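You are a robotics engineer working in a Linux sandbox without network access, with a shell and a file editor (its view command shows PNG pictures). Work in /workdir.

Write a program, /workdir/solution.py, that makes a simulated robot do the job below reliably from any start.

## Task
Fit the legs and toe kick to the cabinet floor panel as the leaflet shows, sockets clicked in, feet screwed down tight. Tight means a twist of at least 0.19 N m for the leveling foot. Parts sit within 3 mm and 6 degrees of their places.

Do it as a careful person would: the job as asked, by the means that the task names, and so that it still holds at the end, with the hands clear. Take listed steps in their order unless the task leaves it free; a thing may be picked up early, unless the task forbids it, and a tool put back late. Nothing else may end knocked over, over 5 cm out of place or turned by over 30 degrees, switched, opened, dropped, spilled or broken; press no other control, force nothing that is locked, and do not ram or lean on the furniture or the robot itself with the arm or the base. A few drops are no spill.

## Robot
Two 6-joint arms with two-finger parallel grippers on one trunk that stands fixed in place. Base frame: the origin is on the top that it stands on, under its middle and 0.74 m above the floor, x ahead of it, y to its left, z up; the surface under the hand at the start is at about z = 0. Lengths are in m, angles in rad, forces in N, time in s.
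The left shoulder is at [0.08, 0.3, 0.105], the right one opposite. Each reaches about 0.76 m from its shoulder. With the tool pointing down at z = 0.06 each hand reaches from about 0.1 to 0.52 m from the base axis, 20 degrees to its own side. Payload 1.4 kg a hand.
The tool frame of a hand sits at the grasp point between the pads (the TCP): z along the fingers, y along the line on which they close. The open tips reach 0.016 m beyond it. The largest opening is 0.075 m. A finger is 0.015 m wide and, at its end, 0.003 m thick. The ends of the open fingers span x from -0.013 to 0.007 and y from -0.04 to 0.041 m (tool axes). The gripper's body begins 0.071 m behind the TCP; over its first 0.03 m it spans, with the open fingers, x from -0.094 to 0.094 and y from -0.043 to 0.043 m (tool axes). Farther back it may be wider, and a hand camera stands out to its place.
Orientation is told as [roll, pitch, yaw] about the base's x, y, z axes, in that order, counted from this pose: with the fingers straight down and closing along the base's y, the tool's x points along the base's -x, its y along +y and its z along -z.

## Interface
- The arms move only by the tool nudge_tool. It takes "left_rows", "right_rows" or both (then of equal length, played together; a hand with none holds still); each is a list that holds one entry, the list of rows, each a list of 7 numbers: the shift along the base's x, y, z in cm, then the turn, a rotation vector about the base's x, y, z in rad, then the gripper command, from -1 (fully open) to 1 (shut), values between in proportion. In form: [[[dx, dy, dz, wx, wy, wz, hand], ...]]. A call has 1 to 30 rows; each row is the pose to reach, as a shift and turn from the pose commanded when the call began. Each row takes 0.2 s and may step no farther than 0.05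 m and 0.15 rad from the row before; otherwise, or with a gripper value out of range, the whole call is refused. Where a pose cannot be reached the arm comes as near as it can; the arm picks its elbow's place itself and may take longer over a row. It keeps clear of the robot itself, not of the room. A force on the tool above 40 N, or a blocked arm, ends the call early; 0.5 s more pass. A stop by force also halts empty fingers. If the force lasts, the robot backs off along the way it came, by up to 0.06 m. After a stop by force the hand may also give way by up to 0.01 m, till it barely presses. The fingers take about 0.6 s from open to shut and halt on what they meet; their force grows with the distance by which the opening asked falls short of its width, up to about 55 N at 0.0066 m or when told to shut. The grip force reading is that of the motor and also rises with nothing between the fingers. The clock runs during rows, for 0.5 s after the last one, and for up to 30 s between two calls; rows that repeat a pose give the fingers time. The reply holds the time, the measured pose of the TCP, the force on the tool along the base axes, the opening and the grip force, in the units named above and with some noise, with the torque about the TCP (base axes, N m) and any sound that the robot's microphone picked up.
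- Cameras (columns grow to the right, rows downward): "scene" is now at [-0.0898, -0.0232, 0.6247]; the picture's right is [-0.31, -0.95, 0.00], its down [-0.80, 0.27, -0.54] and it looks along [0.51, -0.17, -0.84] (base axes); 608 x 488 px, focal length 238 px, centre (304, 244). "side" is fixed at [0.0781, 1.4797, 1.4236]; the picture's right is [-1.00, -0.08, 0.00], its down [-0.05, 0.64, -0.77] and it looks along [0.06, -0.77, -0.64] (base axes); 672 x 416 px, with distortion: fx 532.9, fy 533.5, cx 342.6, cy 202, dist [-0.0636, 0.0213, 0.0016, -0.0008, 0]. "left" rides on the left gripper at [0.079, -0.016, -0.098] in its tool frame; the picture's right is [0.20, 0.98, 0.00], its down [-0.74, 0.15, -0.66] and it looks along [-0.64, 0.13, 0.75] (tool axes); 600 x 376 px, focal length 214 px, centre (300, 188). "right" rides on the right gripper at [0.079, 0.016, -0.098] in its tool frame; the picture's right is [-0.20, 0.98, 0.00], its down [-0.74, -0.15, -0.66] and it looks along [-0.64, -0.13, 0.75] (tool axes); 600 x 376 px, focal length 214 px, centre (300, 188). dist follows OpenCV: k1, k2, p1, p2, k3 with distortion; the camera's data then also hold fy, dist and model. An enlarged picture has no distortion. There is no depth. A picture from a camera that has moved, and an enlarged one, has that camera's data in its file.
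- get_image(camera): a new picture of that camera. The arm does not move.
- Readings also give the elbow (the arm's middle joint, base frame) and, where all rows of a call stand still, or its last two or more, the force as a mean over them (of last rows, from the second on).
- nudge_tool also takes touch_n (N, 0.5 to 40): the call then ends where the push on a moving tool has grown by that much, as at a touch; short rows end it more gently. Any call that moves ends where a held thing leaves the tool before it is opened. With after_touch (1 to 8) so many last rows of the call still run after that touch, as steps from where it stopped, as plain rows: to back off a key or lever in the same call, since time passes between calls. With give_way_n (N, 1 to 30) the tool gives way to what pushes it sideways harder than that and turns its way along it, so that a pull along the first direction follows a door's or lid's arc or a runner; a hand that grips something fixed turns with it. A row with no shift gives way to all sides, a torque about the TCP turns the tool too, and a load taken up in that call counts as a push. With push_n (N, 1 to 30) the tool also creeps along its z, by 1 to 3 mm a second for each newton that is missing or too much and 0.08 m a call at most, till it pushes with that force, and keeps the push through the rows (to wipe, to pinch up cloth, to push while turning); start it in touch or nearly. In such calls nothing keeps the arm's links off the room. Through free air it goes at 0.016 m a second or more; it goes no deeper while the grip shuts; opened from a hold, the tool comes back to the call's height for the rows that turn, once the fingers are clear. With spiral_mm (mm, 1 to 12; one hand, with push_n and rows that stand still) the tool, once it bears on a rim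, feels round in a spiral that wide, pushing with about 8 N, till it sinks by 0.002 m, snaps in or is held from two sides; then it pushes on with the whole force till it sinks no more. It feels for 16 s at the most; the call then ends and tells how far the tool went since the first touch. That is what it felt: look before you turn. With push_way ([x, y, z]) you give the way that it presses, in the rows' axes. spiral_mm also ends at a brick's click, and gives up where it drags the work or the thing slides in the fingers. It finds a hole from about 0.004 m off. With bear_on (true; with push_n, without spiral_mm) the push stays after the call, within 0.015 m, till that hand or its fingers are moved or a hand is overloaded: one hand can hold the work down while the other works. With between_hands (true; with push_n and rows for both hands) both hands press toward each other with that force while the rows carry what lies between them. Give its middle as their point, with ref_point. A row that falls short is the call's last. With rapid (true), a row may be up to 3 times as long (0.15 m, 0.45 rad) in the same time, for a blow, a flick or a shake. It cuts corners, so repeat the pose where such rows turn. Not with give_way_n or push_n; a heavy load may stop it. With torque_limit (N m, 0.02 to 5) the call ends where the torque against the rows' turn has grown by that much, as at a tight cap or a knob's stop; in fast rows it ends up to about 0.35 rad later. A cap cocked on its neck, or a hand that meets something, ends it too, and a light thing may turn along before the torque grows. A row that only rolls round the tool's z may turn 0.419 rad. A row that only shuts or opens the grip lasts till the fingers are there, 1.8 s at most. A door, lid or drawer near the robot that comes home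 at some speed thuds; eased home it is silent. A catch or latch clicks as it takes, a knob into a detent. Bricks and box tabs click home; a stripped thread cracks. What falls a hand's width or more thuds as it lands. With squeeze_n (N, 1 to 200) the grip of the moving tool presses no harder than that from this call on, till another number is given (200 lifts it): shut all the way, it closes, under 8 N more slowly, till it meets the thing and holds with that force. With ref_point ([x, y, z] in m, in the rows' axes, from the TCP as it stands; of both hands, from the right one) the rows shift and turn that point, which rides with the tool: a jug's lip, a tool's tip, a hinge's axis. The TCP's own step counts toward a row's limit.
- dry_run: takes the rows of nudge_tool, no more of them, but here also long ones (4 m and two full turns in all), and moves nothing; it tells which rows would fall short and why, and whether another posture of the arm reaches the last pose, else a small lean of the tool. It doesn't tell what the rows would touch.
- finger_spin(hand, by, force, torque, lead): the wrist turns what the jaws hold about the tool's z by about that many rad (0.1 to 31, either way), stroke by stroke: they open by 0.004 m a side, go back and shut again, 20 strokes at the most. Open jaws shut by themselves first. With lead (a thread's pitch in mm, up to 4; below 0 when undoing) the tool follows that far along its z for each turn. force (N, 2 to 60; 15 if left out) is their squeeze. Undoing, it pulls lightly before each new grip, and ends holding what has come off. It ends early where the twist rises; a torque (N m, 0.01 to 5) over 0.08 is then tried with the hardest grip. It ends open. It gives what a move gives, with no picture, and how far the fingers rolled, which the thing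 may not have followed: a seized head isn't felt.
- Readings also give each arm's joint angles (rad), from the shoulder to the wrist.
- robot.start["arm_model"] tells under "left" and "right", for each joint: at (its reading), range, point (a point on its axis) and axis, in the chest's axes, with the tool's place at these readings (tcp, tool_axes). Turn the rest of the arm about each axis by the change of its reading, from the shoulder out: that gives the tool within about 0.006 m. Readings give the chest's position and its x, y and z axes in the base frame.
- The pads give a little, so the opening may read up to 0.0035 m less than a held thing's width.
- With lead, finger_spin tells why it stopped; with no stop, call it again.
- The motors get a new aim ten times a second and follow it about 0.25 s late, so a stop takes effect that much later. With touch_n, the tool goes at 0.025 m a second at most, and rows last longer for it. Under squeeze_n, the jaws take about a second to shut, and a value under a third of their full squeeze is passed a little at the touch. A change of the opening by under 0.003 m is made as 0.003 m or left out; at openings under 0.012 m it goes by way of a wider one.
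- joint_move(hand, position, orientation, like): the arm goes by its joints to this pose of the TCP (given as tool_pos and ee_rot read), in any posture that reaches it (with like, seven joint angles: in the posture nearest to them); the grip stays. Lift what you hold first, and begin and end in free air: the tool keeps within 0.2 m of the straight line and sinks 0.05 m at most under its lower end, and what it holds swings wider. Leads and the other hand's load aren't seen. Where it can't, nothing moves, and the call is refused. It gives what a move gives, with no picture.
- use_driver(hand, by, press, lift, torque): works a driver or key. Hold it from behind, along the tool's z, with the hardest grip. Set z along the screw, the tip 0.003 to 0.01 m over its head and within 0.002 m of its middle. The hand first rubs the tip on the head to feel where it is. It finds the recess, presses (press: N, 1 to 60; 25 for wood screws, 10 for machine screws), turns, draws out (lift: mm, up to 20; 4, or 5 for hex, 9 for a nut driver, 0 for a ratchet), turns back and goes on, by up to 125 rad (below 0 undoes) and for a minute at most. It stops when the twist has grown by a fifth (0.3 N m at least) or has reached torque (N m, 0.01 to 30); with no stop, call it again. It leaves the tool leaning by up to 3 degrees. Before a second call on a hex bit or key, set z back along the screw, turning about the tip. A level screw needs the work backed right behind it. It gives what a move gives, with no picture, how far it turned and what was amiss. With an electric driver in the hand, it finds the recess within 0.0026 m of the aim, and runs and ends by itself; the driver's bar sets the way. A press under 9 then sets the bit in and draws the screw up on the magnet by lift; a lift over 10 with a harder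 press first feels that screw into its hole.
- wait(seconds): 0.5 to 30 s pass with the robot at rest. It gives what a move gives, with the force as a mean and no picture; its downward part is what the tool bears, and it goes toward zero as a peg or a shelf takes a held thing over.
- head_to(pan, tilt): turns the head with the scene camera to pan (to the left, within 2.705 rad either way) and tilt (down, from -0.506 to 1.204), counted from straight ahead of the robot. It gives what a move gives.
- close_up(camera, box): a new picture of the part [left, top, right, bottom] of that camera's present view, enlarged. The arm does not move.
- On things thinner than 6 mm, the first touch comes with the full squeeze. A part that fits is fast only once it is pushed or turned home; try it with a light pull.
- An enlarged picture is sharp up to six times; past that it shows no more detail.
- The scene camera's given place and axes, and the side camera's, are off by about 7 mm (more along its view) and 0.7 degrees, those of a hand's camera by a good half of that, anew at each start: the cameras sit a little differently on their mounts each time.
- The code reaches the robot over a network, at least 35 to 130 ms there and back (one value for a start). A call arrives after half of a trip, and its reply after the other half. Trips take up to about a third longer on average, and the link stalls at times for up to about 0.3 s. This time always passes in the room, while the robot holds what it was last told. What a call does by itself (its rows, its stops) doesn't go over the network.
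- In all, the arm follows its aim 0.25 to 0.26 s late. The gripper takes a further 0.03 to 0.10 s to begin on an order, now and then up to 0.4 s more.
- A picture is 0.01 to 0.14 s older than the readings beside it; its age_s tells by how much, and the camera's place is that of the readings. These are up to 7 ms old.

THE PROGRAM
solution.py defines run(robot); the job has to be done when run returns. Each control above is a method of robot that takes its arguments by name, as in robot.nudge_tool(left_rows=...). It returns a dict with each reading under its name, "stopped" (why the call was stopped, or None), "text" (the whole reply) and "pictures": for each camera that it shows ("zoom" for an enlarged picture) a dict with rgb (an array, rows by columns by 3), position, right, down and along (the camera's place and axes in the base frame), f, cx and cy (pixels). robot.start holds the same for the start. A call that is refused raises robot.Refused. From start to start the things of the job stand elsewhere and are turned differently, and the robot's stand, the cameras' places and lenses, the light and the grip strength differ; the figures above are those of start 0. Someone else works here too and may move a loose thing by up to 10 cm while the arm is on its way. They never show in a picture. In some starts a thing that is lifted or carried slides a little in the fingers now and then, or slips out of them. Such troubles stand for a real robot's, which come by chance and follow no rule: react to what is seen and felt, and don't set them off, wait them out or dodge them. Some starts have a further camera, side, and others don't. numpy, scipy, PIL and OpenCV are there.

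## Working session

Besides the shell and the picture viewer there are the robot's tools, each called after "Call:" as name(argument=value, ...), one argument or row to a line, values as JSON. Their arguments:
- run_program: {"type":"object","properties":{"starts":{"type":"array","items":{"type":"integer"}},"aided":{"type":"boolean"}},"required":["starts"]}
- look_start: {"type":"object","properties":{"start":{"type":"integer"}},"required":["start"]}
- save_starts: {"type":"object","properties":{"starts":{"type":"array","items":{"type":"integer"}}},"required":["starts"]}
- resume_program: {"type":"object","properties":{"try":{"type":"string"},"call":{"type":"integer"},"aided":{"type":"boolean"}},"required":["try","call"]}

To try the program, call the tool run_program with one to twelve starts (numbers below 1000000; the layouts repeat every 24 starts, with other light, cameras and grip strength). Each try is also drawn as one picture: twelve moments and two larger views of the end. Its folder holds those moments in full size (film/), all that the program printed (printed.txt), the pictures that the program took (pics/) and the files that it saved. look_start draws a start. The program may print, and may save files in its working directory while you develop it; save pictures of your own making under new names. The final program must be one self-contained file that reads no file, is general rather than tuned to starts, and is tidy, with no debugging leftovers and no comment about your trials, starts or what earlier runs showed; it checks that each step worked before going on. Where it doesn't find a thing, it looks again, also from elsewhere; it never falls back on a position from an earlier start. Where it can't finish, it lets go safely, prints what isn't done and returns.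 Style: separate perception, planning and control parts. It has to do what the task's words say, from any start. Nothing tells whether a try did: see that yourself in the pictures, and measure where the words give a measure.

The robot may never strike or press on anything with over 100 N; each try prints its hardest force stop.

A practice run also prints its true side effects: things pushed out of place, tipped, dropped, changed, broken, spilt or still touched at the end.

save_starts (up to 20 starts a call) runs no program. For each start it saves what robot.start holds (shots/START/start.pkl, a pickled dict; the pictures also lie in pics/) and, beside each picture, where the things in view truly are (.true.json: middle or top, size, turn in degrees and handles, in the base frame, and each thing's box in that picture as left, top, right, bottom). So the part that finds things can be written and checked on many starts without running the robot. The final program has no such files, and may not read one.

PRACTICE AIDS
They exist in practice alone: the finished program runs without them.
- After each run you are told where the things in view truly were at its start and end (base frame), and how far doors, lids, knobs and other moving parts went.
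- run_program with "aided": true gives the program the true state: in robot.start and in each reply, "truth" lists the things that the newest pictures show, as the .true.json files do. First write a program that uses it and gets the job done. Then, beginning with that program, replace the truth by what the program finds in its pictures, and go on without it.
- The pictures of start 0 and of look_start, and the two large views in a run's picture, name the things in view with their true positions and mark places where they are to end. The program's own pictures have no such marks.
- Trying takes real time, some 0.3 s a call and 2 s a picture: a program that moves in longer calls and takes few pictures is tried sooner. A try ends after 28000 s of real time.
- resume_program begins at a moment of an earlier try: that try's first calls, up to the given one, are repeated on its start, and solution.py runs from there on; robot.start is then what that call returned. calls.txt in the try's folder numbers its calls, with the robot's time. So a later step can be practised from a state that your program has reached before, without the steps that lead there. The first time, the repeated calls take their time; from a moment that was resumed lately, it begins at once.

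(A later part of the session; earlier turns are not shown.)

```bash
cd /workdir; cat src/55_scene.py src/60_planning.py
```

```text
# ======================================================================================
# Perception: the scene, and what one picture tells about it
# ======================================================================================

CELL = 0.04
CELLS = np.array(list(itertools.product(np.arange(-0.1, 0.66, CELL), np.arange(-0.7, 0.71, CELL), [0.0])))
FIT_FLOOR = variances([0.15 * MM] * 3, [0.12 * DEG] * 3)


def lying(sideways, turn):
    """The spread of a pose that rests on a level surface."""
    return variances(sideways, sideways, 0.3 * MM, 0.2 * DEG, 0.2 * DEG, turn)


class Scene:
    def __init__(self, start):
        self.estimate = Filter()
        self.arms = {hand: ArmModel(hand, start, self.estimate) for hand in HANDS}
        self.things = [Thing(kind, self.estimate) for kind in KINDS for _ in range(kind.count)]
        self.panel, self.board, self.leaflet = self.things[:3]
        self.fixtures = {}

    def all(self, kind):
        return [thing for thing in self.things if thing.kind is kind]

    def known(self):
        return [thing for thing in self.things if thing.known]

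    def missing(self):
        return [thing for thing in self.things if not thing.known]

    def bodies(self, but=()):
        """The shape and pose of everything on the table that is known."""
        return [(thing.shape, thing.frame) for thing in self.known() if thing not in but] + list(self.fixtures.values())

    def note_fixtures(self):
        """The posts' rack and the board's holders are where those parts are first seen to stand."""
        if self.board.known:
            self.fixtures.setdefault("holders", (HOLDERS, self.board.frame @ shift(z=-FIXTURE_FLOOR)))
        posts = self.all(POST)
        if all(post.known for post in posts):
            places = np.array([post.frame[:2, 3] for post in posts])
            along = np.linalg.svd(places - places.mean(axis=0))[2][0]
            self.fixtures.setdefault("rack", (RACK, shift(*places.mean(axis=0)) @ spin(np.arctan2(along[1], along[0]))))

    def blockers(self, arm, camera, but=None):
        """What may stand in a hand camera's sight: shapes, their poses in the camera's frame, and margins."""
        tool, view = inverse(arm.mount.value), inverse(camera)
        fingers = [(FINGERS[side], tool @ shift(y=side * arm.opening / 2), 1.5 * MM) for side in FINGERS]
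        bodies = [(shape, view @ frame, (-0.5 if shape is PANEL.shape else 1.0) * MM) for shape, frame in self.bodies([but])]
        return [(PALM, tool, 2 * MM)] + fingers + bodies

    def cells_in_sight(self, arm, camera, picture):
        """For each cell of the table, how much of a part on it would show, if it is near and steeply seen."""
        near = (length(CELLS - camera[:3, 3]) < 0.5) & (length(CELLS[:, :2] - camera[:2, 3]) < 1.7 * camera[2, 3])
        points = (CELLS[near, None] + np.vstack([ring(0.025, 0.02, 4), 0.04 * Z])).reshape(-1, 3)
        share = np.zeros(len(CELLS))
        shown = EdgeFit(picture, None, self.blockers(arm, camera)).unblocked(apply(inverse(camera), points))
        share[near] = shown.reshape(-1, 5).mean(axis=1)
        return share

    def is_free(self, point, room):
        return all(shape.distance(apply(inverse(frame), point))[0] > room for shape, frame in self.bodies())


class View:
    """One picture from a hand's camera."""

    def __init__(self, scene, hand, data):
        self.scene, self.arm, self.picture = scene, scene.arms[hand], Picture.of(data)
        self.arm.read(self.arm.chain.backward(camera_pose(data) @ inverse(self.arm.read_mount)))

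    @property
    def camera(self):
        return self.arm.frame @ self.arm.mount.value

    def fit(self, shape, thing=None, picture=None):
        return EdgeFit(picture or self.picture, shape, self.scene.blockers(self.arm, self.camera, thing))

    def predict(self, thing):
        return self.arm.camera().inverse() @ thing.belief()

    def prior(self, thing):
        belief = self.predict(thing)
        return belief.frame, self.scene.estimate.spread_of(belief)

    def accept(self, thing, match):
        thing.misses = 0
        self.scene.estimate.correct(lambda: self.predict(thing), match, FIT_FLOOR * (400 if thing.kind is LEAFLET else 1))

    def calibrate_mount(self):
        """The fingers show in every picture, and so tell how the camera sits on the hand."""
        eye = self.arm.read_mount[:3, 3]

        def predict():
            return self.arm.mount.belief().inverse() @ Belief(shift(*eye))

        fit = EdgeFit(self.picture, finger_edges(self.arm.opening, eye))
        match = fit.best(predict().frame, self.scene.estimate.spread_of(predict()))
        note("mount", self.arm.hand, match and match.quality)  #DEV
        if match and match.quality > 0.45:
            self.scene.estimate.correct(predict, match, variances([0.5 * MM] * 3, [0.2 * DEG] * 3))

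    def track(self, thing):
        """Refits a known thing.  Returns whether it was seen, or None if the picture can't tell."""
        frame, spread = self.prior(thing)
        fit, small = self.fit(thing.shape, thing), thing.shape.radius < 0.1
        size = self.picture.focal * thing.shape.radius / length(apply(frame, thing.shape.middle)[0])
        shown = len(fit.edges(frame, most=10 ** 4))
        if size < 15 or shown < (0.4 if small else 0.15) * len(thing.shape.edges_from(inverse(frame)[:3, 3])) or shown < 25:
            return None
        match = fit.best(frame, spread)
        seen = bool(match and match.quality > 0.36 and match.surprise < 30)
        note_fit("track", self, thing, match, seen)  #DEV
        if seen:
            self.accept(thing, match)
        else:
            thing.misses += 1
        return seen

    def track_all(self):
        """Refits the known things in the picture, the panel first and then from near to far."""
        eye = self.camera[:3, 3]
        order = sorted(self.scene.known(), key=lambda t: (t is not self.scene.panel, length(t.frame[:3, 3] - eye)))
        return {thing: self.track(thing) for thing in order if thing.kind is not LEAFLET}

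    def find_spin(self, thing):
        """Finds how a part is turned about its own axis, once its place is known."""
        frame = self.predict(thing).frame
        best, lead = self.fit(thing.kind.shape, thing).best_spin(frame, thing.kind.period)
        note("spin", thing.kind.name, round(lead, 3))  #DEV
        if lead > 0.035:
            turn = inverse(frame) @ best
            thing.pose.value, thing.spin_known = thing.pose.value @ turn, True
            axis = np.r_[0, 0, 0, thing.pose.value[:3, 2]]
            thing.loosen(np.outer(axis, axis) * (3 * DEG) ** 2)
            self.track(thing)

    def try_pose(self, thing, frame, spread):
        thing.put(None, frame, spread)
        match = self.fit(thing.shape, thing).best(*self.prior(thing))
        thing.put(None, None, 0 * spread)
        return match

    def adopt(self, thing, frame, spread, match):
        thing.put(None, frame, spread)
        self.accept(thing, match)
        note_fit("FOUND", self, thing, match, True)  #DEV

    def find_panel(self):
        panel, blue, spread = self.scene.panel, self.picture.blue_only(), lying(0.02, 6 * DEG)
        tries = []
        for frame in scan_label(blue, self.camera):
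            panel.put(None, frame, spread)
            guess, prior = self.prior(panel)
            rough = self.fit(PANEL.probe, panel, blue).best(guess, prior)
            if rough and rough.quality > 0.3:
                narrowed = np.linalg.inv(np.linalg.inv(prior) + 0.05 * rough.information)
                match = self.fit(PANEL.shape, panel).best(rough.frame, narrowed)
                tries += [(match, frame)] if match else []
                note_fit("try", self, panel, match, None)  #DEV
            panel.put(None, None, 0 * spread)
        match, frame = max(tries, key=lambda item: item[0].quality, default=(None, None))
        if match and match.quality > 0.55 and match.count > 150:
            self.adopt(panel, frame, spread, match)

    def find_long(self, thing, rails, least_quality, least_count):
        """Looks for a big thing along the picture's straight lines; one of its ends has to show as well."""
        def inside(point):
            return 0 < point[0] < 0.7 and abs(point[1]) < 0.7 and self.scene.is_free(point, 0.01)

        def plausible(frame):
            faces_robot = thing.kind is not LEAFLET or frame[:2, 0] @ frame[:2, 3] > 0.6 * length(frame[:2, 3])
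            spine = thing.shape.middle * (1, 0, 0.2) + np.outer(np.linspace(-0.17, 0.17, 7), Y)
            return faces_robot and all(self.scene.is_free(point, 0.005) for point in apply(frame, spine))

        spread = variances(0.015, 0.015, 0.5 * MM, 0.3 * DEG, 0.3 * DEG, 2.5 * DEG)
        fit, tries = self.fit(thing.shape), []
        for frame in itertools.islice(filter(plausible, scan_lines(fit, self.camera, rails, inside)[:40]), 6):
            match = self.try_pose(thing, frame, spread)
            note_fit("try", self, thing, match, None, frame)  #DEV
            if match and match.count >= least_count and match.quality > least_quality:
                edges = fit.edges(match.frame)
                ends = edges[abs(edges[:, 4]) < 0.5]
                if len(ends) >= 12 and self.picture.agreement(match.frame[None], ends, 1.0).mean() > 0.55:
                    tries.append((match, frame))
        if tries:
            match, frame = max(tries, key=lambda item: item[0].quality)
            self.adopt(thing, frame, spread, match)

    def colour_fits(self, kind, frame):
        """Clips are orange, feet are grey, and sockets and posts are black."""
        radius, height = {SOCKET: (0.018, SOCKET_HEIGHT), CLIP: (0.0225, 0.022), POST: (0.012, POST_SHOULDER),
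                          FOOT: (0.015, FOOT_HEIGHT)}[kind]
        red, green, blue = colour = self.picture.colour_at(apply(frame, ring(radius, height, 16)))
        around = self.picture.colour_at(apply(frame, ring(0.05, 0, 24)))
        orange, darkness = (red - green) / (red + green + 10), colour.mean() / (around.mean() + 1)
        self.colour = np.round([orange, darkness, (red - blue) / (red + blue + 10)], 2)  #DEV
        return orange > 0.17 if kind is CLIP else orange < 0.17 and (darkness > 0.55 if kind is FOOT else darkness < 1.5)

    def find_small(self, cells):
        spread, tries = lying(6 * MM, 0.5 * DEG), []
        for kind in (SOCKET, CLIP, POST, FOOT):
            blank = next((thing for thing in self.scene.missing() if thing.kind is kind), None)
            if blank is None:
                continue
            rests = [shift(z=FIXTURE_FLOOR if kind is POST else 0)]
            frames = scan_patches(self.fit(kind.probe), self.camera, rests, cells, CELL)
            frames = [frame for frame in frames if self.scene.is_free(apply(frame, kind.probe.middle), 0.015)]
            for frame in apart(frames, 0.012)[:8]:
                match = self.try_pose(blank, frame, spread)
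                if match and match.count > 50 and self.colour_fits(kind, match.frame):
                    tries.append((match, frame, kind))
                note_fit("try", self, blank, match, getattr(self, "colour", None), frame)  #DEV
        for match, frame, kind in sorted(tries, key=lambda item: -item[0].quality):
            blank = next((thing for thing in self.scene.missing() if thing.kind is kind), None)
            if blank and match.quality > 0.53 and self.scene.is_free(apply(frame, kind.probe.middle), 0.015):
                self.adopt(blank, frame, spread, match)
                if kind is CLIP:
                    self.find_spin(blank)

    def find_missing(self):
        """Looks for all that is not known yet, and returns which cells were searched."""
        scene = self.scene
        if not scene.panel.known:
            self.find_panel()
        if not scene.panel.known:
            self.find_long(scene.panel, [(shift(x), PANEL_TOP) for x in (-0.12, 0.12)], 0.68, 170)
        if not scene.board.known:
            rest = shift(BOARD_THICKNESS / 2, 0, FIXTURE_FLOOR)
            self.find_long(scene.board, [(rest, FIXTURE_FLOOR + BOARD_HEIGHT)], 0.68, 130)
        if scene.leaflet.known and self.track(scene.leaflet) is False:
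            scene.leaflet.forget()
        if scene.panel.known and not scene.leaflet.known:
            self.find_long(scene.leaflet, [(pose(), 0.002)], 0.68, 70)
        in_sight = scene.cells_in_sight(self.arm, self.camera, self.picture)
        self.find_small(CELLS[in_sight > 0.3])
        return in_sight > 0.9


def apart(frames, distance):
    kept = []
    for frame in frames:
        if all(length(frame[:3, 3] - other[:3, 3]) > distance for other in kept):
            kept.append(frame)
    return kept


# ======================================================================================
# Planning: free space, paths and viewpoints
# ======================================================================================

FAR = 0.05
TRAVEL_MARGIN = 0.018
JOINT_WEIGHTS = np.array([1.0, 1.0, 1.0, 0.5, 0.5, 0.3])


def link_spheres(joints):
    """Spheres along the upper arm, the forearm and the wrist."""
    spans = [(1, 2, (0.5, 0.75, 1.0), 0.04), (2, 3, (0.2, 0.4, 0.6, 0.8, 1.0), 0.04), (3, 4, (0.5, 1.0), 0.04)]
    centres = [(1 - t) * joints[..., a, :] + t * joints[..., b, :] for a, b, ts, _ in spans for t in ts]
    return np.stack(centres, axis=-2), np.array([radius for _, _, ts, radius in spans for _ in ts])


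def arm_spheres(arm, postures, on_tool):
    tools, joints = arm.frames(postures)
    centres, radii = link_spheres(joints)
    return np.concatenate([centres, apply(tools, on_tool[:, :3])], axis=-2), np.r_[radii, on_tool[:, 3]]


class Space:
    """The room that one arm has, with its fingers this far apart and perhaps with a load in them."""

    def __init__(self, scene, hand, opening, load=None, but=(), extra=(), alone=False):
        self.arm, self.on_tool = scene.arms[hand], hand_spheres(opening)
        if load:
            skin = apply(load.pose.value, load.shape.skin())
            self.on_tool = np.vstack([self.on_tool, np.c_[skin, np.zeros(len(skin))]])
        self.bodies = [(shape, pose()) for shape in (TABLE, SURROUNDINGS, MAST)] + list(extra)
        self.bodies += scene.bodies(but=[load, *but])
        self.bases = [arm.base.value for arm in scene.arms.values()]
        other = next(arm for arm in scene.arms.values() if arm is not self.arm)
        self.other = None if alone else arm_spheres(other, other.angles, hand_spheres(other.opening)[-24:])

    def clearances(self, postures):
        """For each posture, the gap to each body, counted up to FAR."""
        centres, radii = arm_spheres(self.arm, postures, self.on_tool)
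        gaps = [self.gap(shape, frame, centres, radii) for shape, frame in self.bodies]
        gaps += [self.gap(ARM_BASE, frame, centres[:, 8:], radii[8:]) for frame in self.bases]
        gaps.append(self.sphere_gap(centres[:, 10:], radii[10:], centres[:, :2], radii[:2]))
        if self.other:
            gaps.append(self.sphere_gap(centres, radii, self.other[0][None], self.other[1] + 0.01))
        return np.minimum(np.transpose(gaps), FAR)

    @staticmethod
    def gap(shape, frame, centres, radii):
        near = length(centres - apply(frame, shape.middle)) < shape.radius + radii + FAR
        gaps = np.full(near.shape, FAR + radii.max())
        if near.any():
            gaps[near] = shape.distance(apply(inverse(frame), centres[near]))
        return (gaps - radii).min(axis=1)

    @staticmethod
    def sphere_gap(centres, radii, others, other_radii):
        gaps = [(length(centres - others[:, k:k + 1]) - radii).min(axis=1) - radius for k, radius in enumerate(other_radii)]
        return np.min(gaps, axis=0)

    def path(self, goal, random):
        """Postures that lead from the present one to the goal, by straight moves of the joints."""
        ends = np.array([self.arm.angles, goal])
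        end_gaps, end_tools = self.clearances(ends), self.arm.frames(ends)[0]

        def free(postures, margin):
            away = length(self.arm.frames(postures)[0][:, None, :3, 3] - end_tools[:, :3, 3])
            needed = np.minimum(margin, (end_gaps - 1.5 * MM + 0.15 * away[..., None]).min(axis=1))
            return np.all(self.clearances(postures) >= needed, axis=1)

        def free_between(a, b, margin):
            return free(np.linspace(a, b, 3 + int(length((b - a) * JOINT_WEIGHTS) / 0.03)), margin).all()

        if free_between(*ends, TRAVEL_MARGIN):
            return [goal]
        for margin, count in ((TRAVEL_MARGIN, 400), (TRAVEL_MARGIN, 1500), (0.6 * TRAVEL_MARGIN, 3000)):
            nodes = self.detours(ends, count, random)
            nodes = np.vstack([ends, nodes[free(nodes, margin + 3 * MM)][:250]])
            route = shortest_route(nodes, lambda a, b: free_between(a, b, margin))
            if route:
                return route
        raise Setback("no free path")

    def detours(self, ends, count, random):
        """Reachable postures scattered round the straight way, mostly above it."""
        between = ends[0] + np.clip(random.uniform(-0.2, 1.2, (count, 1)), 0, 1) * (ends[1] - ends[0])
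        tools = self.arm.frames(between)[0]
        scatter = random.normal(size=(count, 6)) * (0.07, 0.07, 0.05, 0.2, 0.2, 0.5) + (0, 0, 0.05, 0, 0, 0)
        scatter *= random.uniform(0.3, 1.3, (count, 1))
        postures = self.arm.postures(pose(rot(scatter[:, 3:]) @ tools[:, :3, :3], tools[:, :3, 3] + scatter[:, :3]))
        return postures[self.arm.chain.slack(postures) > 0.08]


def shortest_route(nodes, is_free):
    """The shortest chain from the first node to the second, testing only the links that it would use."""
    costs = length((nodes[:, None] - nodes) * JOINT_WEIGHTS) ** 1.3 + 0.15
    tested = set()
    for _ in range(500):
        before = dijkstra(costs, indices=0, return_predecessors=True)[1]
        if before[1] < 0:
            break
        route = [1]
        while route[0]:
            route.insert(0, before[route[0]])
        for link in zip(route, route[1:]):
            if link not in tested and not is_free(*nodes[list(link)]):
                costs[link] = costs[link[::-1]] = np.inf
                break
            tested.add(link)
        else:
            return list(nodes[route[1:]])
    return None


def tool_over(arm, bearing, reach, height, tilt=0.0, roll=0.0):
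    """Tool poses in polar terms about the arm's base; the tilt leans the fingers outward."""
    place = pose(rot(-np.multiply.outer(tilt, Y)), np.multiply.outer(reach, X) + np.multiply.outer(height, Z))
    return arm.stand @ spin(bearing) @ place @ spin(roll) @ pose(TOOL_DOWN)


def best_viewpoints(scene, hand, picture, wanted, random):
    """Postures from which the hand's camera shows the most of the wanted cells, best first, with their worth."""
    arm = scene.arms[hand]
    draws = random.uniform((-1.9, 0.12, 0.15, -0.1, -1.7), (1.9, 0.33, 0.26, 0.7, 1.7), (900, 5))
    postures = arm.postures(tool_over(arm, *draws.T))
    postures = postures[arm.chain.slack(postures) > 0.1]
    space = Space(scene, hand, MAX_OPENING, extra=[(UNSEEN, pose())], alone=True)
    postures = postures[space.clearances(postures).min(axis=1) > TRAVEL_MARGIN]
    cameras = arm.frames(postures)[0] @ arm.mount.value
    points = apply(inverse(cameras), CELLS + 0.025 * Z)
    columns, rows = np.moveaxis(picture.pixels(points) / picture.size, -1, 0)
    clear_of_fingers = (rows < 0.42) | (abs(columns - 0.5) > 0.3) & (rows < 0.7)
    steep = length(CELLS[:, :2] - cameras[:, None, :2, 3]) < 1.5 * cameras[:, None, 2, 3]
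    sharp = np.clip((0.5 - length(points)) / 0.12, 0, 1)
    effort = 1 + 0.15 * length((postures - arm.angles) * JOINT_WEIGHTS)
    likely = np.argsort(-((picture.shows(points, 25) * clear_of_fingers * steep * sharp) @ wanted) / effort)[:12]
    return [((scene.cells_in_sight(arm, cameras[k], picture) > 0.9) * sharp[k] @ wanted / effort[k], postures[k])
            for k in likely]
```

```bash
cd /workdir; cat src/65_grips.py src/70_control.py src/75_joints.py
```

```text
# ======================================================================================
# Planning: grips and hand-overs
# ======================================================================================

PAD = np.array([-0.003, 0.0, 0.006])
LEANS = np.arange(-40, 41, 10) * DEG


def jaw_opening(kind):
    return min(MAX_OPENING, kind.width + 0.024)


def grips_on(kind):
    """Tool poses in the part's frame, by turn about its axis and by lean, and what each costs in itself."""
    turns = np.array([-90, 90] if kind is BOARD else range(0, 360, 10)) * DEG
    leaning = pose(rot(np.outer(LEANS, Y)) @ TOOL_DOWN) @ shift(*-PAD)
    grips = shift(z=kind.grip_height) @ spin(turns)[:, None] @ leaning
    spheres = hand_spheres(kind.width + 0.004)
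    gaps = (kind.shape.distance(apply(grips, spheres[:, :3])) - spheres[:, 3]).min(axis=-1)
    return grips, np.where(gaps > 0, (LEANS / (25 * DEG)) ** 2, np.inf)


GRIPS = {kind: grips_on(kind) for kind in KINDS if kind.width}


def pose_costs(space, tools, rise):
    """How awkward it is to come straight down to each of these tool poses; infinite if it can't be done."""
    flat = tools.reshape(-1, 4, 4)
    postures = space.arm.postures(raised(flat, np.array([[0], [0.5], [1]]) * rise))
    slack = space.arm.chain.slack(postures).min(axis=0)
    costs, reached = np.full(len(flat), np.inf), slack > 0.06
    if reached.any():
        gaps = space.clearances(postures[:, reached].reshape(-1, 6)).reshape(3, reached.sum(), -1).min(axis=0)
        cramped = np.sum(np.maximum(0, 1 - gaps / 0.02) ** 2, axis=1)
        strained = np.maximum(0, 1 - slack[reached] / 0.45) ** 2
        effort = length((postures[2, reached] - space.arm.angles) * JOINT_WEIGHTS)
        costs[reached] = np.where(gaps.min(axis=1) > 1 * MM, 4 * cramped + 3 * strained + 0.5 * effort, np.inf)
    return costs.reshape(tools.shape[:-2])


def grip_costs(scene, hand, thing, frame, any_turn=False):
    """The cost of each grip on a part at this pose; with any_turn, at the best of the poses that look the same."""
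    kind, (grips, _) = thing.kind, GRIPS[thing.kind]
    space = Space(scene, hand, jaw_opening(kind), but=[thing], alone=True)
    costs = pose_costs(space, frame @ grips, kind.rise)
    if any_turn:
        stride = int(round(kind.period / (2 * np.pi) * len(grips)))
        costs = np.min([np.roll(costs, k, axis=0) for k in range(0, len(grips), stride)], axis=0)
        if kind is POST and not thing.spin_known:
            costs = np.broadcast_to(costs.max(axis=0), costs.shape)
    return costs


class Carry:
    """One hand takes a part with this grip and brings it to the goal: its seat, or a stop on the way."""

    def __init__(self, hand, thing, goal, costs, final=True, further=0.0):
        grips, own = GRIPS[thing.kind]
        costs = costs + own
        self.hand, self.thing, self.goal, self.final = hand, thing, goal, final
        self.grip, self.cost = grips.reshape(-1, 4, 4)[costs.argmin()], costs.min() + further


def plan_carry(scene, hand, thing, goal, final=True):
    costs = grip_costs(scene, hand, thing, thing.frame)
    if np.isfinite(costs).any():
        costs = costs + grip_costs(scene, hand, thing, goal, any_turn=True)
    return Carry(hand, thing, goal, costs, final)


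def free_spots(scene, thing, hands):
    """Places on the table or the panel where a part can stand clear of all else, the handiest first."""
    spots = np.array(list(itertools.product(np.arange(0.1, 0.5, 0.02), np.arange(-0.5, 0.5, 0.02), [0.0])))
    on_panel = apply(inverse(scene.panel.frame), spots)
    over = np.all(abs(on_panel[:, :2]) < (0.12 - 0.03, 0.19 - 0.03), axis=1)
    over &= length(on_panel[:, None, :2] - HOLES).min(axis=1) > 0.055
    spots[over, 2] = PANEL_TOP
    bodies = scene.bodies(but=[thing]) + [(MAST, pose())] + [(ARM_BASE, arm.base.value) for arm in scene.arms.values()]
    room = np.min([np.where(over & (shape is PANEL.shape), 1.0, shape.distance(apply(inverse(frame), spots + 0.01 * Z)))
                   for shape, frame in bodies], axis=0)
    reach = np.max([length(spots[:, :2] - scene.arms[hand].chain.base) for hand in hands], axis=0)
    order = np.argsort(np.maximum(reach, 0.3) - np.minimum(room, 0.09))
    return apart([shift(*spot) for spot in spots[order][room[order] > 0.055][:150]], 0.035)


def plan_hand_over(scene, thing, goal):
    """A carry to a stop from which a hand, most often the other one, can take the part on to the goal."""
    own = GRIPS[thing.kind][1]
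    takes = {hand: grip_costs(scene, hand, thing, thing.frame) for hand in HANDS}
    gives = {hand: grip_costs(scene, hand, thing, goal, any_turn=True) + own for hand in HANDS}
    options = []
    for first, second in itertools.product(HANDS, HANDS):
        if np.isinf(takes[first]).all() or np.isinf(gives[second]).all():
            continue
        for spot in free_spots(scene, thing, (first, second))[:4]:
            puts, retakes = (grip_costs(scene, hand, thing, spot) for hand in (first, second))
            for k in range(len(own)):
                onward = (np.roll(retakes, -k, axis=0) + gives[second]).min()
                stop = spot @ spin(2 * np.pi * k / len(own))
                options.append(Carry(first, thing, stop, takes[first] + np.roll(puts, -k, axis=0), False, onward))
    return min(options, key=lambda carry: carry.cost, default=None)


def plan_fitting(scene, things, goal):
    """The best first carry for bringing one of these parts to the goal."""
    direct = min((plan_carry(scene, hand, thing, goal) for hand in HANDS for thing in things), key=lambda c: c.cost)
    if np.isfinite(direct.cost):
        return direct
    for thing in sorted(things, key=lambda thing: length(thing.frame[:3, 3] - goal[:3, 3])):
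        carry = plan_hand_over(scene, thing, goal) if thing.kind is not BOARD else None
        if carry and np.isfinite(carry.cost):
            return carry
    raise Setback(f"no hand can bring a {things[0].kind.name} to its place")


def best_turn(scene, hand, thing, goal):
    """Of the turns that leave a held part looking the same at its goal, the one that the arm makes best."""
    turns = spin(np.arange(0, 2 * np.pi - 1e-6, thing.kind.period))
    space = Space(scene, hand, jaw_opening(thing.kind), but=[thing], alone=True)
    costs = pose_costs(space, goal @ turns @ inverse(thing.pose.value), thing.kind.rise)
    if np.isinf(costs).all():
        raise Setback(f"the {thing.kind.name} can't be set down with this grip")
    return turns[costs.argmin()]


# ======================================================================================
# Control: one arm
# ======================================================================================

class Arm:
    """Moves one arm.  Its joints are springs with friction: they trail their aims, and push as far as these lead."""

    STIFFNESS = np.array([80, 80, 80, 10, 10, 10])
    SHAKE = np.outer([1, 0, -0.8, 0, 0.6, 0, -0.4, 0], [0.010, 0, 0, 0, 0.018, 0.016])

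    def __init__(self, robot, scene, hand):
        self.robot, self.scene, self.hand, self.model = robot, scene, hand, scene.arms[hand]
        self.chain, self.aim = self.model.chain, self.model.angles
        self.grip, self.load, self.heard = -1.0, None, ""
        self.trail = 3 * MM * Z
        self.random = np.random.default_rng(0)

    def take(self, reply):
        rotation = Rotation.from_euler("xyz", reply[self.hand + "_ee_rot"]).as_matrix() @ TOOL_DOWN
        self.model.read(self.chain.backward(pose(rotation, reply[self.hand + "_tool_pos"])))
        self.model.opening = reply[self.hand + "_width"]
        self.heard += " ".join(line for line in reply["text"].splitlines() if line.startswith("heard"))
        self.reply = reply  #DEV

    def send(self, aims, grip=None, **options):
        """Plays a row for each aim, and more where the step to it is too long."""
        aims, self.grip = self.spaced(aims, 0.045, at_least=1), self.grip if grip is None else grip
        for batch in np.array_split(aims, 1 + (len(aims) - 1) // 30):
            steps = difference(self.chain.forward(batch), self.chain.forward(self.aim)) * np.repeat([100, 1], 3)
            rows = np.c_[steps, np.full(len(steps), self.grip)].tolist()
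            reply = self.robot.nudge_tool(**{self.hand + "_rows": [rows]}, **options)
            self.take(reply)
            self.aim = self.model.angles if reply["stopped"] else batch[-1]
            note_move(self, options)  #DEV
            if reply["stopped"]:
                raise Stopped(reply["stopped"])

    def spaced(self, aims, pace, at_least=0):
        """Aims along straight moves of the joints through these, with the tool going at most so far in a row."""
        fine = np.vstack([self.aim] + [np.linspace(a, b, 9)[1:] for a, b in zip([self.aim, *aims], aims)])
        tools = self.chain.forward(fine)
        steps = difference(tools[1:], tools[:-1])
        rows = np.maximum(length(steps[:, :3]) / pace, length(steps[:, 3:]) / 0.135).reshape(-1, 8) + 1e-9
        if at_least:
            rows *= np.ceil(rows.sum(axis=1, keepdims=True)) / rows.sum(axis=1, keepdims=True)
        rows = np.r_[0, np.cumsum(rows)]
        marks = np.linspace(0, rows[-1], 1 + max(1, int(np.ceil(rows[-1] - 1e-6))))[1:]
        return np.transpose([np.interp(marks, rows, joint) for joint in fine.T])

    def postures(self, tools):
        postures = self.model.postures(tools)
        if not np.isfinite(postures).all() or self.chain.slack(postures).min() < -0.1:
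            raise Setback("out of reach")
        return postures

    def travel(self, goal, extra=(), opening=None):
        """Goes round the obstacles to a posture."""
        width = max(self.model.opening, opening or 0)
        for via in Space(self.scene, self.hand, width, self.load, extra=extra).path(goal, self.random):
            self.send(self.spaced([via], 0.035), None if opening is None else grip_command(opening))

    def move(self, tool, pace=0.015):
        """Moves the tool straight to a pose."""
        start = self.model.frame
        step = difference(tool, start)
        shares = np.linspace(0, 1, 2 + int(length(step[:3]) / 0.015 + length(step[3:]) / 0.2))[1:]
        self.send(self.spaced(self.postures(nudged(start, np.outer(shares, step))), pace))

    def rise(self, height):
        self.move(raised(self.model.frame, height))

    def descend(self, tool, height=0.02, free=True):
        """Comes straight down on a pose from so high above it, and returns by how much it missed.

        A fading shake at the top frees the joints that hardly turn on the way down.  How far the tool trails is
        learnt for the next time; in height only if nothing was in the way.
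        """
        aimed = shift(*-self.trail) @ tool
        way = self.postures(raised(aimed, np.linspace(height, 0, 2 + int(height / 0.008))))
        below = (aimed[2, 3] + height - self.model.frame[2, 3]) > 0.008
        lift = [self.postures(raised(self.model.frame, 0.008))] if below else []
        self.send(np.vstack([*lift, way[0], way[0] + self.SHAKE, way[1:]]))
        miss = self.model.frame[:3, 3] - tool[:3, 3]
        self.trail += np.clip(miss * ((0.7, 0.7, 0.7) if free else (0.35, 0.35, 0)), -0.008, 0.008)
        return miss

    def pushing(self, tools, force):
        """Aims at which the tool, held at these poses, pushes its load down with this force and no other."""
        postures = self.postures(tools)
        tool, axes, joints = self.chain.frames(postures)
        levers = np.cross(axes, (tool @ self.load.pose.value)[..., None, :3, 3] - joints)[..., 2]
        return postures - np.asarray(force)[..., None] * levers / self.STIFFNESS

    def set_grip(self, command, **options):
        self.send(np.array([self.aim] * 2), command, **options)

    def look(self, zoom_on=None):
        """A picture from this hand's camera; enlarged, if points in the room are given to zoom on."""
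        if zoom_on is None:
            return View(self.scene, self.hand, self.robot.get_image(camera=self.hand)["pictures"][self.hand])
        whole = self.robot.start["pictures"][self.hand]
        size = np.array(whole["rgb"].shape[1::-1])
        points = apply(inverse(self.model.frame @ self.model.mount.value), zoom_on)
        pixels = points[:, :2] / points[:, 2:] * whole["f"] + (whole["cx"], whole["cy"])
        half = size / 2 * np.clip(((np.ptp(pixels, axis=0) + 20) / size).max(), 0.3, 1.0)
        middle = np.clip((pixels.min(axis=0) + pixels.max(axis=0)) / 2, half, size - half)
        box = np.r_[middle - half, middle + half].astype(int).tolist()
        return View(self.scene, self.hand, self.robot.close_up(camera=self.hand, box=box)["pictures"]["zoom"])


def grip_command(opening):
    return float(np.clip(1 - 2 * opening / MAX_OPENING, -1, 1))


# ======================================================================================
# Control: making the joints
# ======================================================================================

def search_pattern(count, pitch):
    """Offsets that cover a disc evenly from its middle outward."""
    k = np.arange(count)
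    return pitch * np.sqrt(k)[:, None] * np.c_[np.cos(2.4 * k), np.sin(2.4 * k), 0 * k]


class Joint:
    """Puts the part that an arm holds over a seat into it."""

    def __init__(self, arm, seat, turn, look):
        self.arm, self.part, self.seat, self.turn, self.look = arm, arm.load, seat, turn, look

    @property
    def home(self):
        return self.arm.scene.panel.frame @ self.seat.on_panel @ self.turn

    @property
    def height(self):
        return self.part.frame[2, 3] - self.home[2, 3]

    def tool(self, height, offset=np.zeros(3), tilt=np.zeros(3)):
        """The tool's poses with the part so high over its place, and shifted and tilted about its lower end."""
        steps = np.concatenate(np.broadcast_arrays(offset + np.multiply.outer(height, Z), tilt), axis=-1)
        return nudged(self.home, steps) @ inverse(self.part.pose.value)

    def low_side(self):
        """The side toward one of the fingers to which the hand can best tip the part."""
        across = self.tool(0.0)[:3, 1] * (1, 1, 0)
        sides = np.array([across, -across]) / length(across)
        space = Space(self.arm.scene, self.arm.hand, self.arm.model.opening, but=[self.part], alone=True)
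        tools = self.tool(self.seat.depth, tilt=self.seat.tilt * np.cross(Z, sides))
        costs = pose_costs(space, tools, 0.015)
        return sides[costs.argmin()] if np.isfinite(costs.min()) else 0 * across

    def enter(self):
        """Feels for the opening.  A round part comes down tipped, so that its rim funnels it in, and is then righted."""
        arm, rim, side = self.arm, self.seat.depth, self.low_side()
        tilt, beside = self.seat.tilt * np.cross(Z, side), self.seat.beside * side
        for attempt, offset in enumerate(search_pattern(self.seat.tries, 0.45 * MM)):
            if attempt % 5 == 0:
                arm.descend(self.tool(rim + 5 * MM, beside, tilt), 0.016)
                self.look()
            arm.descend(self.tool(rim - 5 * MM, beside + offset, tilt), 0.024, free=False)
            landed = self.part.frame[:3, 3] - self.home[:3, 3]
            note("   landed", 1e3 * offset, 1e3 * (landed - beside - rim * Z), side)  #DEV
            tipped = np.array([1, 1, 1, 0.75, 0.5, 0.25, 0, 0])[:, None]
            tools = self.tool(landed[2], landed * (1, 1, 0) - (1 - tipped) * beside, tipped * tilt)
            arm.send(arm.pushing(tools, np.array([2, 4, 5, 5, 5, 5, 4, 4])))
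            note("   righted", 1e3 * difference(self.part.frame, raised(self.home, rim)))  #DEV
            if self.height < rim - 4.5 * MM:
                return
        raise Setback(f"the {self.part.kind.name} doesn't go in")

    def push_home(self):
        """Slides the part down, and pushes it ever harder till it is home."""
        arm = self.arm
        offset = (self.part.frame[:3, 3] - self.home[:3, 3]) * (1, 1, 0)
        arm.send(arm.pushing(self.tool(np.linspace(self.height, 0, 6), offset), 4))
        arm.heard = ""
        for force in self.seat.forces:
            arm.send(arm.pushing(self.tool(np.zeros(8), offset), force * np.array([2, 4, 6, 7, 8, 8, 8, 8]) / 8))
            arm.send(arm.pushing(self.tool(np.zeros(4), offset), force * np.array([3, 2, 1, 0]) / 4))
            note("   pushed", force, 1e3 * difference(self.part.frame, self.home), arm.heard)  #DEV
            if "snap" in arm.heard or not self.seat.clicks and self.height < 1.5 * MM:
                return
        raise Setback(f"the {self.part.kind.name} doesn't go home")
```

```bash
cd /workdir; cat src/80_job.py dev/hooks.py dev/x.py dev/ed.py show.sh dev/v.py
```

```text
# ======================================================================================
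# The job
# ======================================================================================

class Seat:
    """Where a part belongs: on the panel at this offset, or at this offset from the part in another seat.

    It slides in by the depth.  It is offered at this tilt and so far beside the opening toward its low side, and is
    pushed home with these forces in turn.
    """

    def __init__(self, kind, offset, depth, under=None, tilt=0.0, beside=0.0, forces=(8, 16), clicks=False, tries=15):
        self.kind, self.offset, self.depth, self.under, self.part = kind, offset, depth, under, None
        self.tilt, self.beside, self.forces, self.clicks, self.tries = tilt, beside, forces, clicks, tries

    @property
    def on_panel(self):
        return self.offset if self.under is None else self.under.part.pose.value @ self.offset


def leaflet_steps():
    """The seats, step by step in the leaflet's order."""
    flange = PANEL_TOP + SOCKET_FLANGE_TOP - SOCKET_SPIGOT
    sockets = [Seat(SOCKET, shift(*hole, PANEL_TOP - SOCKET_SPIGOT), SOCKET_SPIGOT, tilt=5 * DEG, beside=-0.7 * MM,
                    forces=(28, 36, 44), clicks=True) for hole in HOLES]
    clips = [Seat(CLIP, shift(*hole, flange), SOCKET_HEIGHT - SOCKET_FLANGE_TOP, tilt=6 * DEG, beside=0.9 * MM)
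             for hole in HOLES[:2]]
    posts = [Seat(POST, shift(z=SOCKET_HEIGHT - POST_SPIGOT), POST_SPIGOT, socket, tries=30) for socket in sockets]
    board = [Seat(BOARD, shift(HOLES[0][0] + CLIP_SLOT, 0, flange + CLIP_FLOOR), CLIP_HEIGHT - CLIP_FLOOR)]
    feet = [Seat(FOOT, shift(z=POST_SHOULDER), POST_HEIGHT - POST_SHOULDER, post) for post in posts]
    return [sockets, clips, posts, board, feet]


class Job:
    def __init__(self, robot):
        self.scene, self.steps = Scene(robot.start), leaflet_steps()
        self.arms = {hand: Arm(robot, self.scene, hand) for hand in HANDS}
        self.random = np.random.default_rng(0)
        for hand in HANDS:
            view = View(self.scene, hand, robot.start["pictures"][hand])
            view.calibrate_mount()
        self.picture = view.picture

    # ---- finding things

    def survey(self, wanted, tries):
        """Looks over the wanted cells from ever new viewpoints till nothing is missing."""
        scene = self.scene
        for _ in range(tries):
            kinds = {thing.kind for thing in scene.missing()}
            if not kinds:
                break
            fellows = [length(CELLS - thing.frame[:3, 3]) for thing in scene.known() if thing.kind in kinds]
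            likely = 1 + 4 * np.exp(-(np.min(fellows + [np.ones(len(CELLS))], axis=0) / 0.18) ** 2)
            options = [(worth, hand, posture) for hand in HANDS
                       for worth, posture in best_viewpoints(scene, hand, self.picture, wanted[hand] * likely, self.random)]
            for _, hand, posture in sorted(options, key=lambda option: -option[0]):
                try:
                    self.arms[hand].travel(posture, extra=[(UNSEEN, pose())], opening=MAX_OPENING)
                except Setback:
                    continue
                view = self.arms[hand].look()
                view.track_all()
                searched = view.find_missing()
                for looker in HANDS:
                    wanted[looker][searched] *= 0.15 if looker == hand else 0.4
                note_scene(scene)  #DEV
                break

    def first_survey(self):
        reach = {hand: length(CELLS[:, :2] - self.scene.arms[hand].chain.base) for hand in HANDS}
        shared = np.all([distance < 0.55 for distance in reach.values()], axis=0)
        ahead = np.clip(0.3 + CELLS[:, 0] / 0.15, 0.1, 1) * np.clip((0.75 - abs(CELLS[:, 1])) / 0.3, 0, 1)
        self.survey({hand: ahead * (reach[hand] < 0.52) * (1.0 + shared) for hand in HANDS}, 16)
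        self.scene.note_fixtures()

    def inspect(self, arm, thing, closely=True):
        """Looks at a part that the hand is about to take."""
        turning = closely and thing.kind in (SOCKET, CLIP)
        thing.spin_known &= not turning
        seen = arm.look().track_all()[thing]
        if closely:
            view = arm.look(zoom_on=apply(thing.frame, thing.kind.shape.corners))
            seen = view.track(thing) or seen
            if seen and turning:
                view.find_spin(thing)
        if not seen or turning and not thing.spin_known:
            raise Setback(f"the {thing.kind.name} is not where it was")

    # ---- carrying

    def park(self, arm):
        side = np.sign(arm.chain.base[1])
        posture = arm.model.postures(tool_over(arm.model, side * 50 * DEG, 0.2, 0.2, 20 * DEG))
        if length(arm.model.angles - posture) > 0.1:
            arm.travel(posture)

    def pick(self, carry):
        arm, thing, kind = self.arms[carry.hand], carry.thing, carry.thing.kind
        self.park(next(other for other in self.arms.values() if other is not arm))
        arm.travel(arm.postures(raised(thing.frame @ carry.grip, kind.rise)), opening=jaw_opening(kind))
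        self.inspect(arm, thing)
        carry = plan_carry(self.scene, carry.hand, thing, carry.goal)
        if np.isinf(carry.cost):
            raise Setback(f"no grip on the {kind.name}")
        hover = raised(thing.frame @ carry.grip, kind.rise)
        if length(difference(hover, arm.model.frame) * np.repeat([1, 0.05], 3)) > 0.012:
            arm.travel(arm.postures(hover))
        arm.descend(raised(thing.frame @ carry.grip, 0.5 * kind.rise), 0.5 * kind.rise)
        self.inspect(arm, thing, closely=False)
        for _ in range(3):
            miss = arm.descend(thing.frame @ carry.grip, 0.5 * kind.rise)
            note("pick miss", 1e3 * miss, 1e3 * arm.trail)  #DEV
            if length(miss[:2]) < 1.5 * MM and abs(miss[2]) < 2 * MM:
                break
        arm.set_grip(1.0)
        note("gripped", arm.model.opening, kind.width)  #DEV
        if not -5 * MM < arm.model.opening - kind.width < 2 * MM:
            raise Setback(f"the fingers missed the {kind.name}")
        spread = variances(1.5 * MM, 0.5 * MM, 1.5 * MM, 1 * DEG, 2 * DEG, 3 * DEG)
        thing.put(arm.model, centred(inverse(arm.model.frame) @ thing.frame, kind), spread)
        arm.load = thing
        arm.rise(kind.rise + 3 * MM)

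    def look_at_load(self, arm, widely=True):
        """Refits the held part, which may have slid in the fingers, and what lies below it."""
        thing = arm.load
        thing.loosen(variances(0.5 * MM, 0.1 * MM, 0.5 * MM, 0.2 * DEG, 1 * DEG, 0.5 * DEG))
        seen = widely and arm.look().track_all()[thing]
        corners = apply(thing.frame, thing.shape.corners)
        view = arm.look(zoom_on=np.vstack([corners, corners - 0.03 * Z]))
        if not (view.track_all()[thing] or seen):
            raise Setback(f"the {thing.kind.name} doesn't sit in the fingers as it did")
        if not thing.spin_known:
            view.find_spin(thing)

    def bring_over(self, arm, goal):
        """Brings the held part over the pose that goal() gives.  Returns the turn with which it is to go there."""
        thing = arm.load
        if not thing.spin_known:
            self.look_at_load(arm)
        turn = best_turn(self.scene, arm.hand, thing, goal())
        arm.travel(arm.postures(raised(goal() @ turn, thing.kind.rise) @ inverse(thing.pose.value)))
        self.look_at_load(arm)
        return turn

    def let_go(self, arm, parent, frame, spread):
        thing = arm.load
        arm.set_grip(grip_command(jaw_opening(thing.kind)))
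        arm.load = None
        thing.put(parent, frame, spread)
        arm.rise(thing.kind.rise + 3 * MM)

    def set_down(self, arm, stop):
        thing = arm.load
        turn = self.bring_over(arm, lambda: stop)
        arm.descend(raised(stop @ turn, -4 * MM) @ inverse(thing.pose.value), free=False)
        self.let_go(arm, None, shift(*thing.frame[:2, 3], stop[2, 3]) @ spin(heading(thing.frame)), lying(1.5 * MM, 2 * DEG))

    def fit(self, seat):
        panel = self.scene.panel
        while True:
            loose = [thing for thing in self.scene.all(seat.kind) if thing.known and not thing.fitted]
            carry = plan_fitting(self.scene, loose, panel.frame @ seat.on_panel)
            note("CARRY", carry.hand, seat.kind.name, carry.thing.frame[:3, 3], carry.goal[:3, 3], carry.final, carry.cost, rotvec(carry.grip[:3, :3] @ TOOL_DOWN) / DEG)  #DEV
            arm = self.arms[carry.hand]
            self.pick(carry)
            if carry.final:
                break
            self.set_down(arm, carry.goal)
        turn = self.bring_over(arm, lambda: panel.frame @ seat.on_panel)
        checkpoint(self, arm=arm, seat=seat, turn=turn)  #DEV
        self.join(arm, seat, turn)

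    def join(self, arm, seat, turn):
        thing, panel = arm.load, self.scene.panel
        joint = Joint(arm, seat, turn, lambda: self.look_at_load(arm, widely=False))
        joint.enter()
        joint.push_home()
        self.let_go(arm, panel, seat.on_panel @ turn, variances([0.5 * MM] * 3, [0.5 * DEG] * 2, 2 * DEG))
        thing.fitted, seat.part = True, thing
        arm.look().track_all()

    def assemble(self):
        for step in self.steps:
            for seat in step:
                if seat.part is None:
                    checkpoint(self)  #DEV
                    self.fit(seat)


def centred(frame, kind):
    """The pose in the tool's frame that a part takes when the closing pads square and centre it."""
    if kind is BOARD:
        normal = frame[:3, 0] * np.sign(frame[1, 0])
        turn = np.cross(normal, Y)
    else:
        turn = np.cross(frame[:3, 2], frame[:3, 2] * (1, 0, 1))
    held_at = apply(frame, kind.grip_height * Z)[0] * (1, 0, 1)
    return pose(rot(turn) @ frame[:3, :3], held_at) @ shift(z=-kind.grip_height)


def run(robot):
    robot = Logged(robot)  #DEV
    job = Job(robot)
    job.first_survey()
    job.assemble()

# ---------------- dev hooks ----------------
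import pickle, time
class DEVS: out=None; truth=[]; n=0; draw=None; t0=time.time(); log=None
class Logged:
    def __init__(s,robot):
        s.r=robot; s.start=robot.start; s.Refused=robot.Refused; DEVS.t0=time.time()
        DEVS.log=open('log.pkl','wb'); DEVS.out=open('out.txt','w'); s.dump('start',{},robot.start,0)
        np.set_printoptions(precision=2,suppress=True,linewidth=190)
    def dump(s,name,kw,r,dt):
        d=dict(r); d['pictures']={c:{k:(v if k!='rgb' else cv2.imencode('.jpg',v,[1,97,cv2.IMWRITE_JPEG_SAMPLING_FACTOR,cv2.IMWRITE_JPEG_SAMPLING_FACTOR_444])[1]) for k,v in p.items()} for c,p in (r.get('pictures') or {}).items()}
        if r.get('truth'): DEVS.truth=r['truth']
        pickle.dump((DEVS.n,name,kw,d,dt),DEVS.log); DEVS.log.flush()
    def __getattr__(s,name):
        if name.startswith('__') or name=='r': raise AttributeError(name)
        def f(**kw):
            t=time.time(); DEVS.n+=1; r=getattr(s.r,name)(**kw); s.dump(name,kw,r,time.time()-t); return r
        return f
def note(*a): print("[%d %.0fs]"%(DEVS.n,time.time()-DEVS.t0),*a,file=DEVS.out,flush=True)
NAMES={'floor panel':('base floor','cabinet floor panel')}
def truth_of(kind,frame):
    c=apply(frame,kind.shape.middle)[0]
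    ts=[t for t in DEVS.truth if t['name'] in NAMES.get(kind.name,(kind.name,))]
    if not ts: return ''
    t=min(ts,key=lambda t:length(np.array(t['centre'])-c))
    return 'err %s yaw %.1f tilt %s/%.1f'%(np.round(1e3*(c-t['centre']),1),wrapped(heading(frame)/DEG-90-t['yaw'],min(180,kind.period/DEG)),t.get('tilt'),lean(frame)/DEG)
def note_fit(tag,view,thing,m,extra,frame=None):
    if m is None: return note('   ',tag,thing.kind.name,None)
    W=view.camera@m.frame
    if tag!='try' or m.quality>0.35: note('   ',tag,thing.kind.name,'q %.2f n %d s %.1f'%(m.quality,m.count,m.surprise),'d %.2f'%length(m.frame[:3,3]),np.round(1e3*W[:3,3]).astype(int),extra,truth_of(thing.kind,W))
    if DEVS.draw: DEVS.draw(tag,view,thing,m,extra)
def note_scene(scene):
    note('missing',[t.kind.name for t in scene.missing()])
def note_move(arm,opt):
    r=arm.reply; h=arm.hand
    note('  move',h,'t %.1f'%r['t'],'tool',np.round(1e3*arm.model.frame[:3,3],1),'lead',np.round(1e3*(arm.aim-arm.model.angles)).astype(int),'F',r[h+'_contact_force'],'T',r[h+'_ft_torque'],'w',r[h+'_width'],opt or '',('STOP '+r['stopped'][11:75]) if r['stopped'] else '',*[l for l in r['text'].split('\n') if not l.startswith(('left','right','chest','head','t:','stopped','truth'))])
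def _names():
    g=globals(); d={id(v):k for k,v in g.items() if isinstance(v,(type,Kind,Shape)) and getattr(v,'__module__',None)==Kind.__module__}
    return d
def checkpoint(job,**more):
    names=_names()
    class P(pickle.Pickler):
        def persistent_id(s,o):
            if isinstance(o,Logged): return 'ROBOT'
            if isinstance(o,Picture): return 'PICTURE'
            return names.get(id(o))
    with open('ck_%d.pkl'%DEVS.n,'wb') as f: P(f).dump((job,more,DEVS.n,job.arms['left'].robot.start['pictures']['left']['f']))
    note('checkpoint',DEVS.n,list(more))
def restore(robot,run,n):
    start=pickle.load(open('/workdir/runs/%s/log.pkl'%run,'rb'))[3]
    for p in start['pictures'].values(): p['rgb']=cv2.imdecode(p['rgb'],1)
    class R:
        def __getattr__(s,k): return start if k=='start' else getattr(robot,k)
    lg=Logged(R())
    class U(pickle.Unpickler):
        def persistent_load(s,k): return lg if k=='ROBOT' else Picture.of(start['pictures']['right']) if k=='PICTURE' else globals()[k]
    job,more,DEVS.n,_=U(open('/workdir/runs/%s/ck_%d.pkl'%(run,n),'rb')).load()
    return job,more
def wrench(arm):
    h=arm.hand; W=np.r_[arm.reply[h+'_contact_force'],arm.reply[h+'_ft_torque']]
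    tool,axes,joints=arm.chain.frames(arm.model.angles); J=np.c_[np.cross(axes,tool[:3,3]-joints),axes]
    return J@W
def true_near(kind,p):
    ts=[t for t in DEVS.truth if t['name'] in NAMES.get(kind.name,(kind.name,))]
    return min(ts,key=lambda t:length(np.array(t['centre'])-p)) if ts else None
def run(robot):
    robot=Logged(robot); job=Job(robot); job.first_survey(); job.steps=job.steps[:3]; job.assemble()
def rep(f,*pairs):
    import glob
    p=glob.glob('/workdir/src/%s*'%f)[0] if not f.startswith('/') else f; s=open(p).read()
    for a,b in zip(pairs[::2],pairs[1::2]):
        assert s.count(a)==1,(s.count(a),a)
        s=s.replace(a,b)
    open(p,'w').write(s)
def cut(f,start,end,new):
    import glob
    p=glob.glob('/workdir/src/%s*'%f)[0]; s=open(p).read()
    assert s.count(start)==1,(s.count(start),start)
    a=s.index(start); b=s.index(end,a+1) if end else len(s)
    open(p,'w').write(s[:a]+new+s[b:])
#!/bin/bash
grep -vE "${2:-track}" runs/$1/out.txt | sed "s/'name': //; s/'size': \[[^]]*\], //; s/move left/L/; s/move right/R/; s/'foot_top_z'/z/; s/the force on the tool changed by as m.*asked//;s/  */ /g" | cut -c1-${3:-260}
import sys; from ld import *
L=load(sys.argv[1]); ns=[int(a) for a in sys.argv[3:]]
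P=[(e[0],list(e[3]['pictures'].values())[0]['rgb']) for e in L if e[1] in('get_image','close_up') and (not ns or e[0] in ns)]
c=int(sys.argv[2]); mont([p[1] for p in P],c,scale=min(1,2.7/c),labels=[p[0] for p in P])
```

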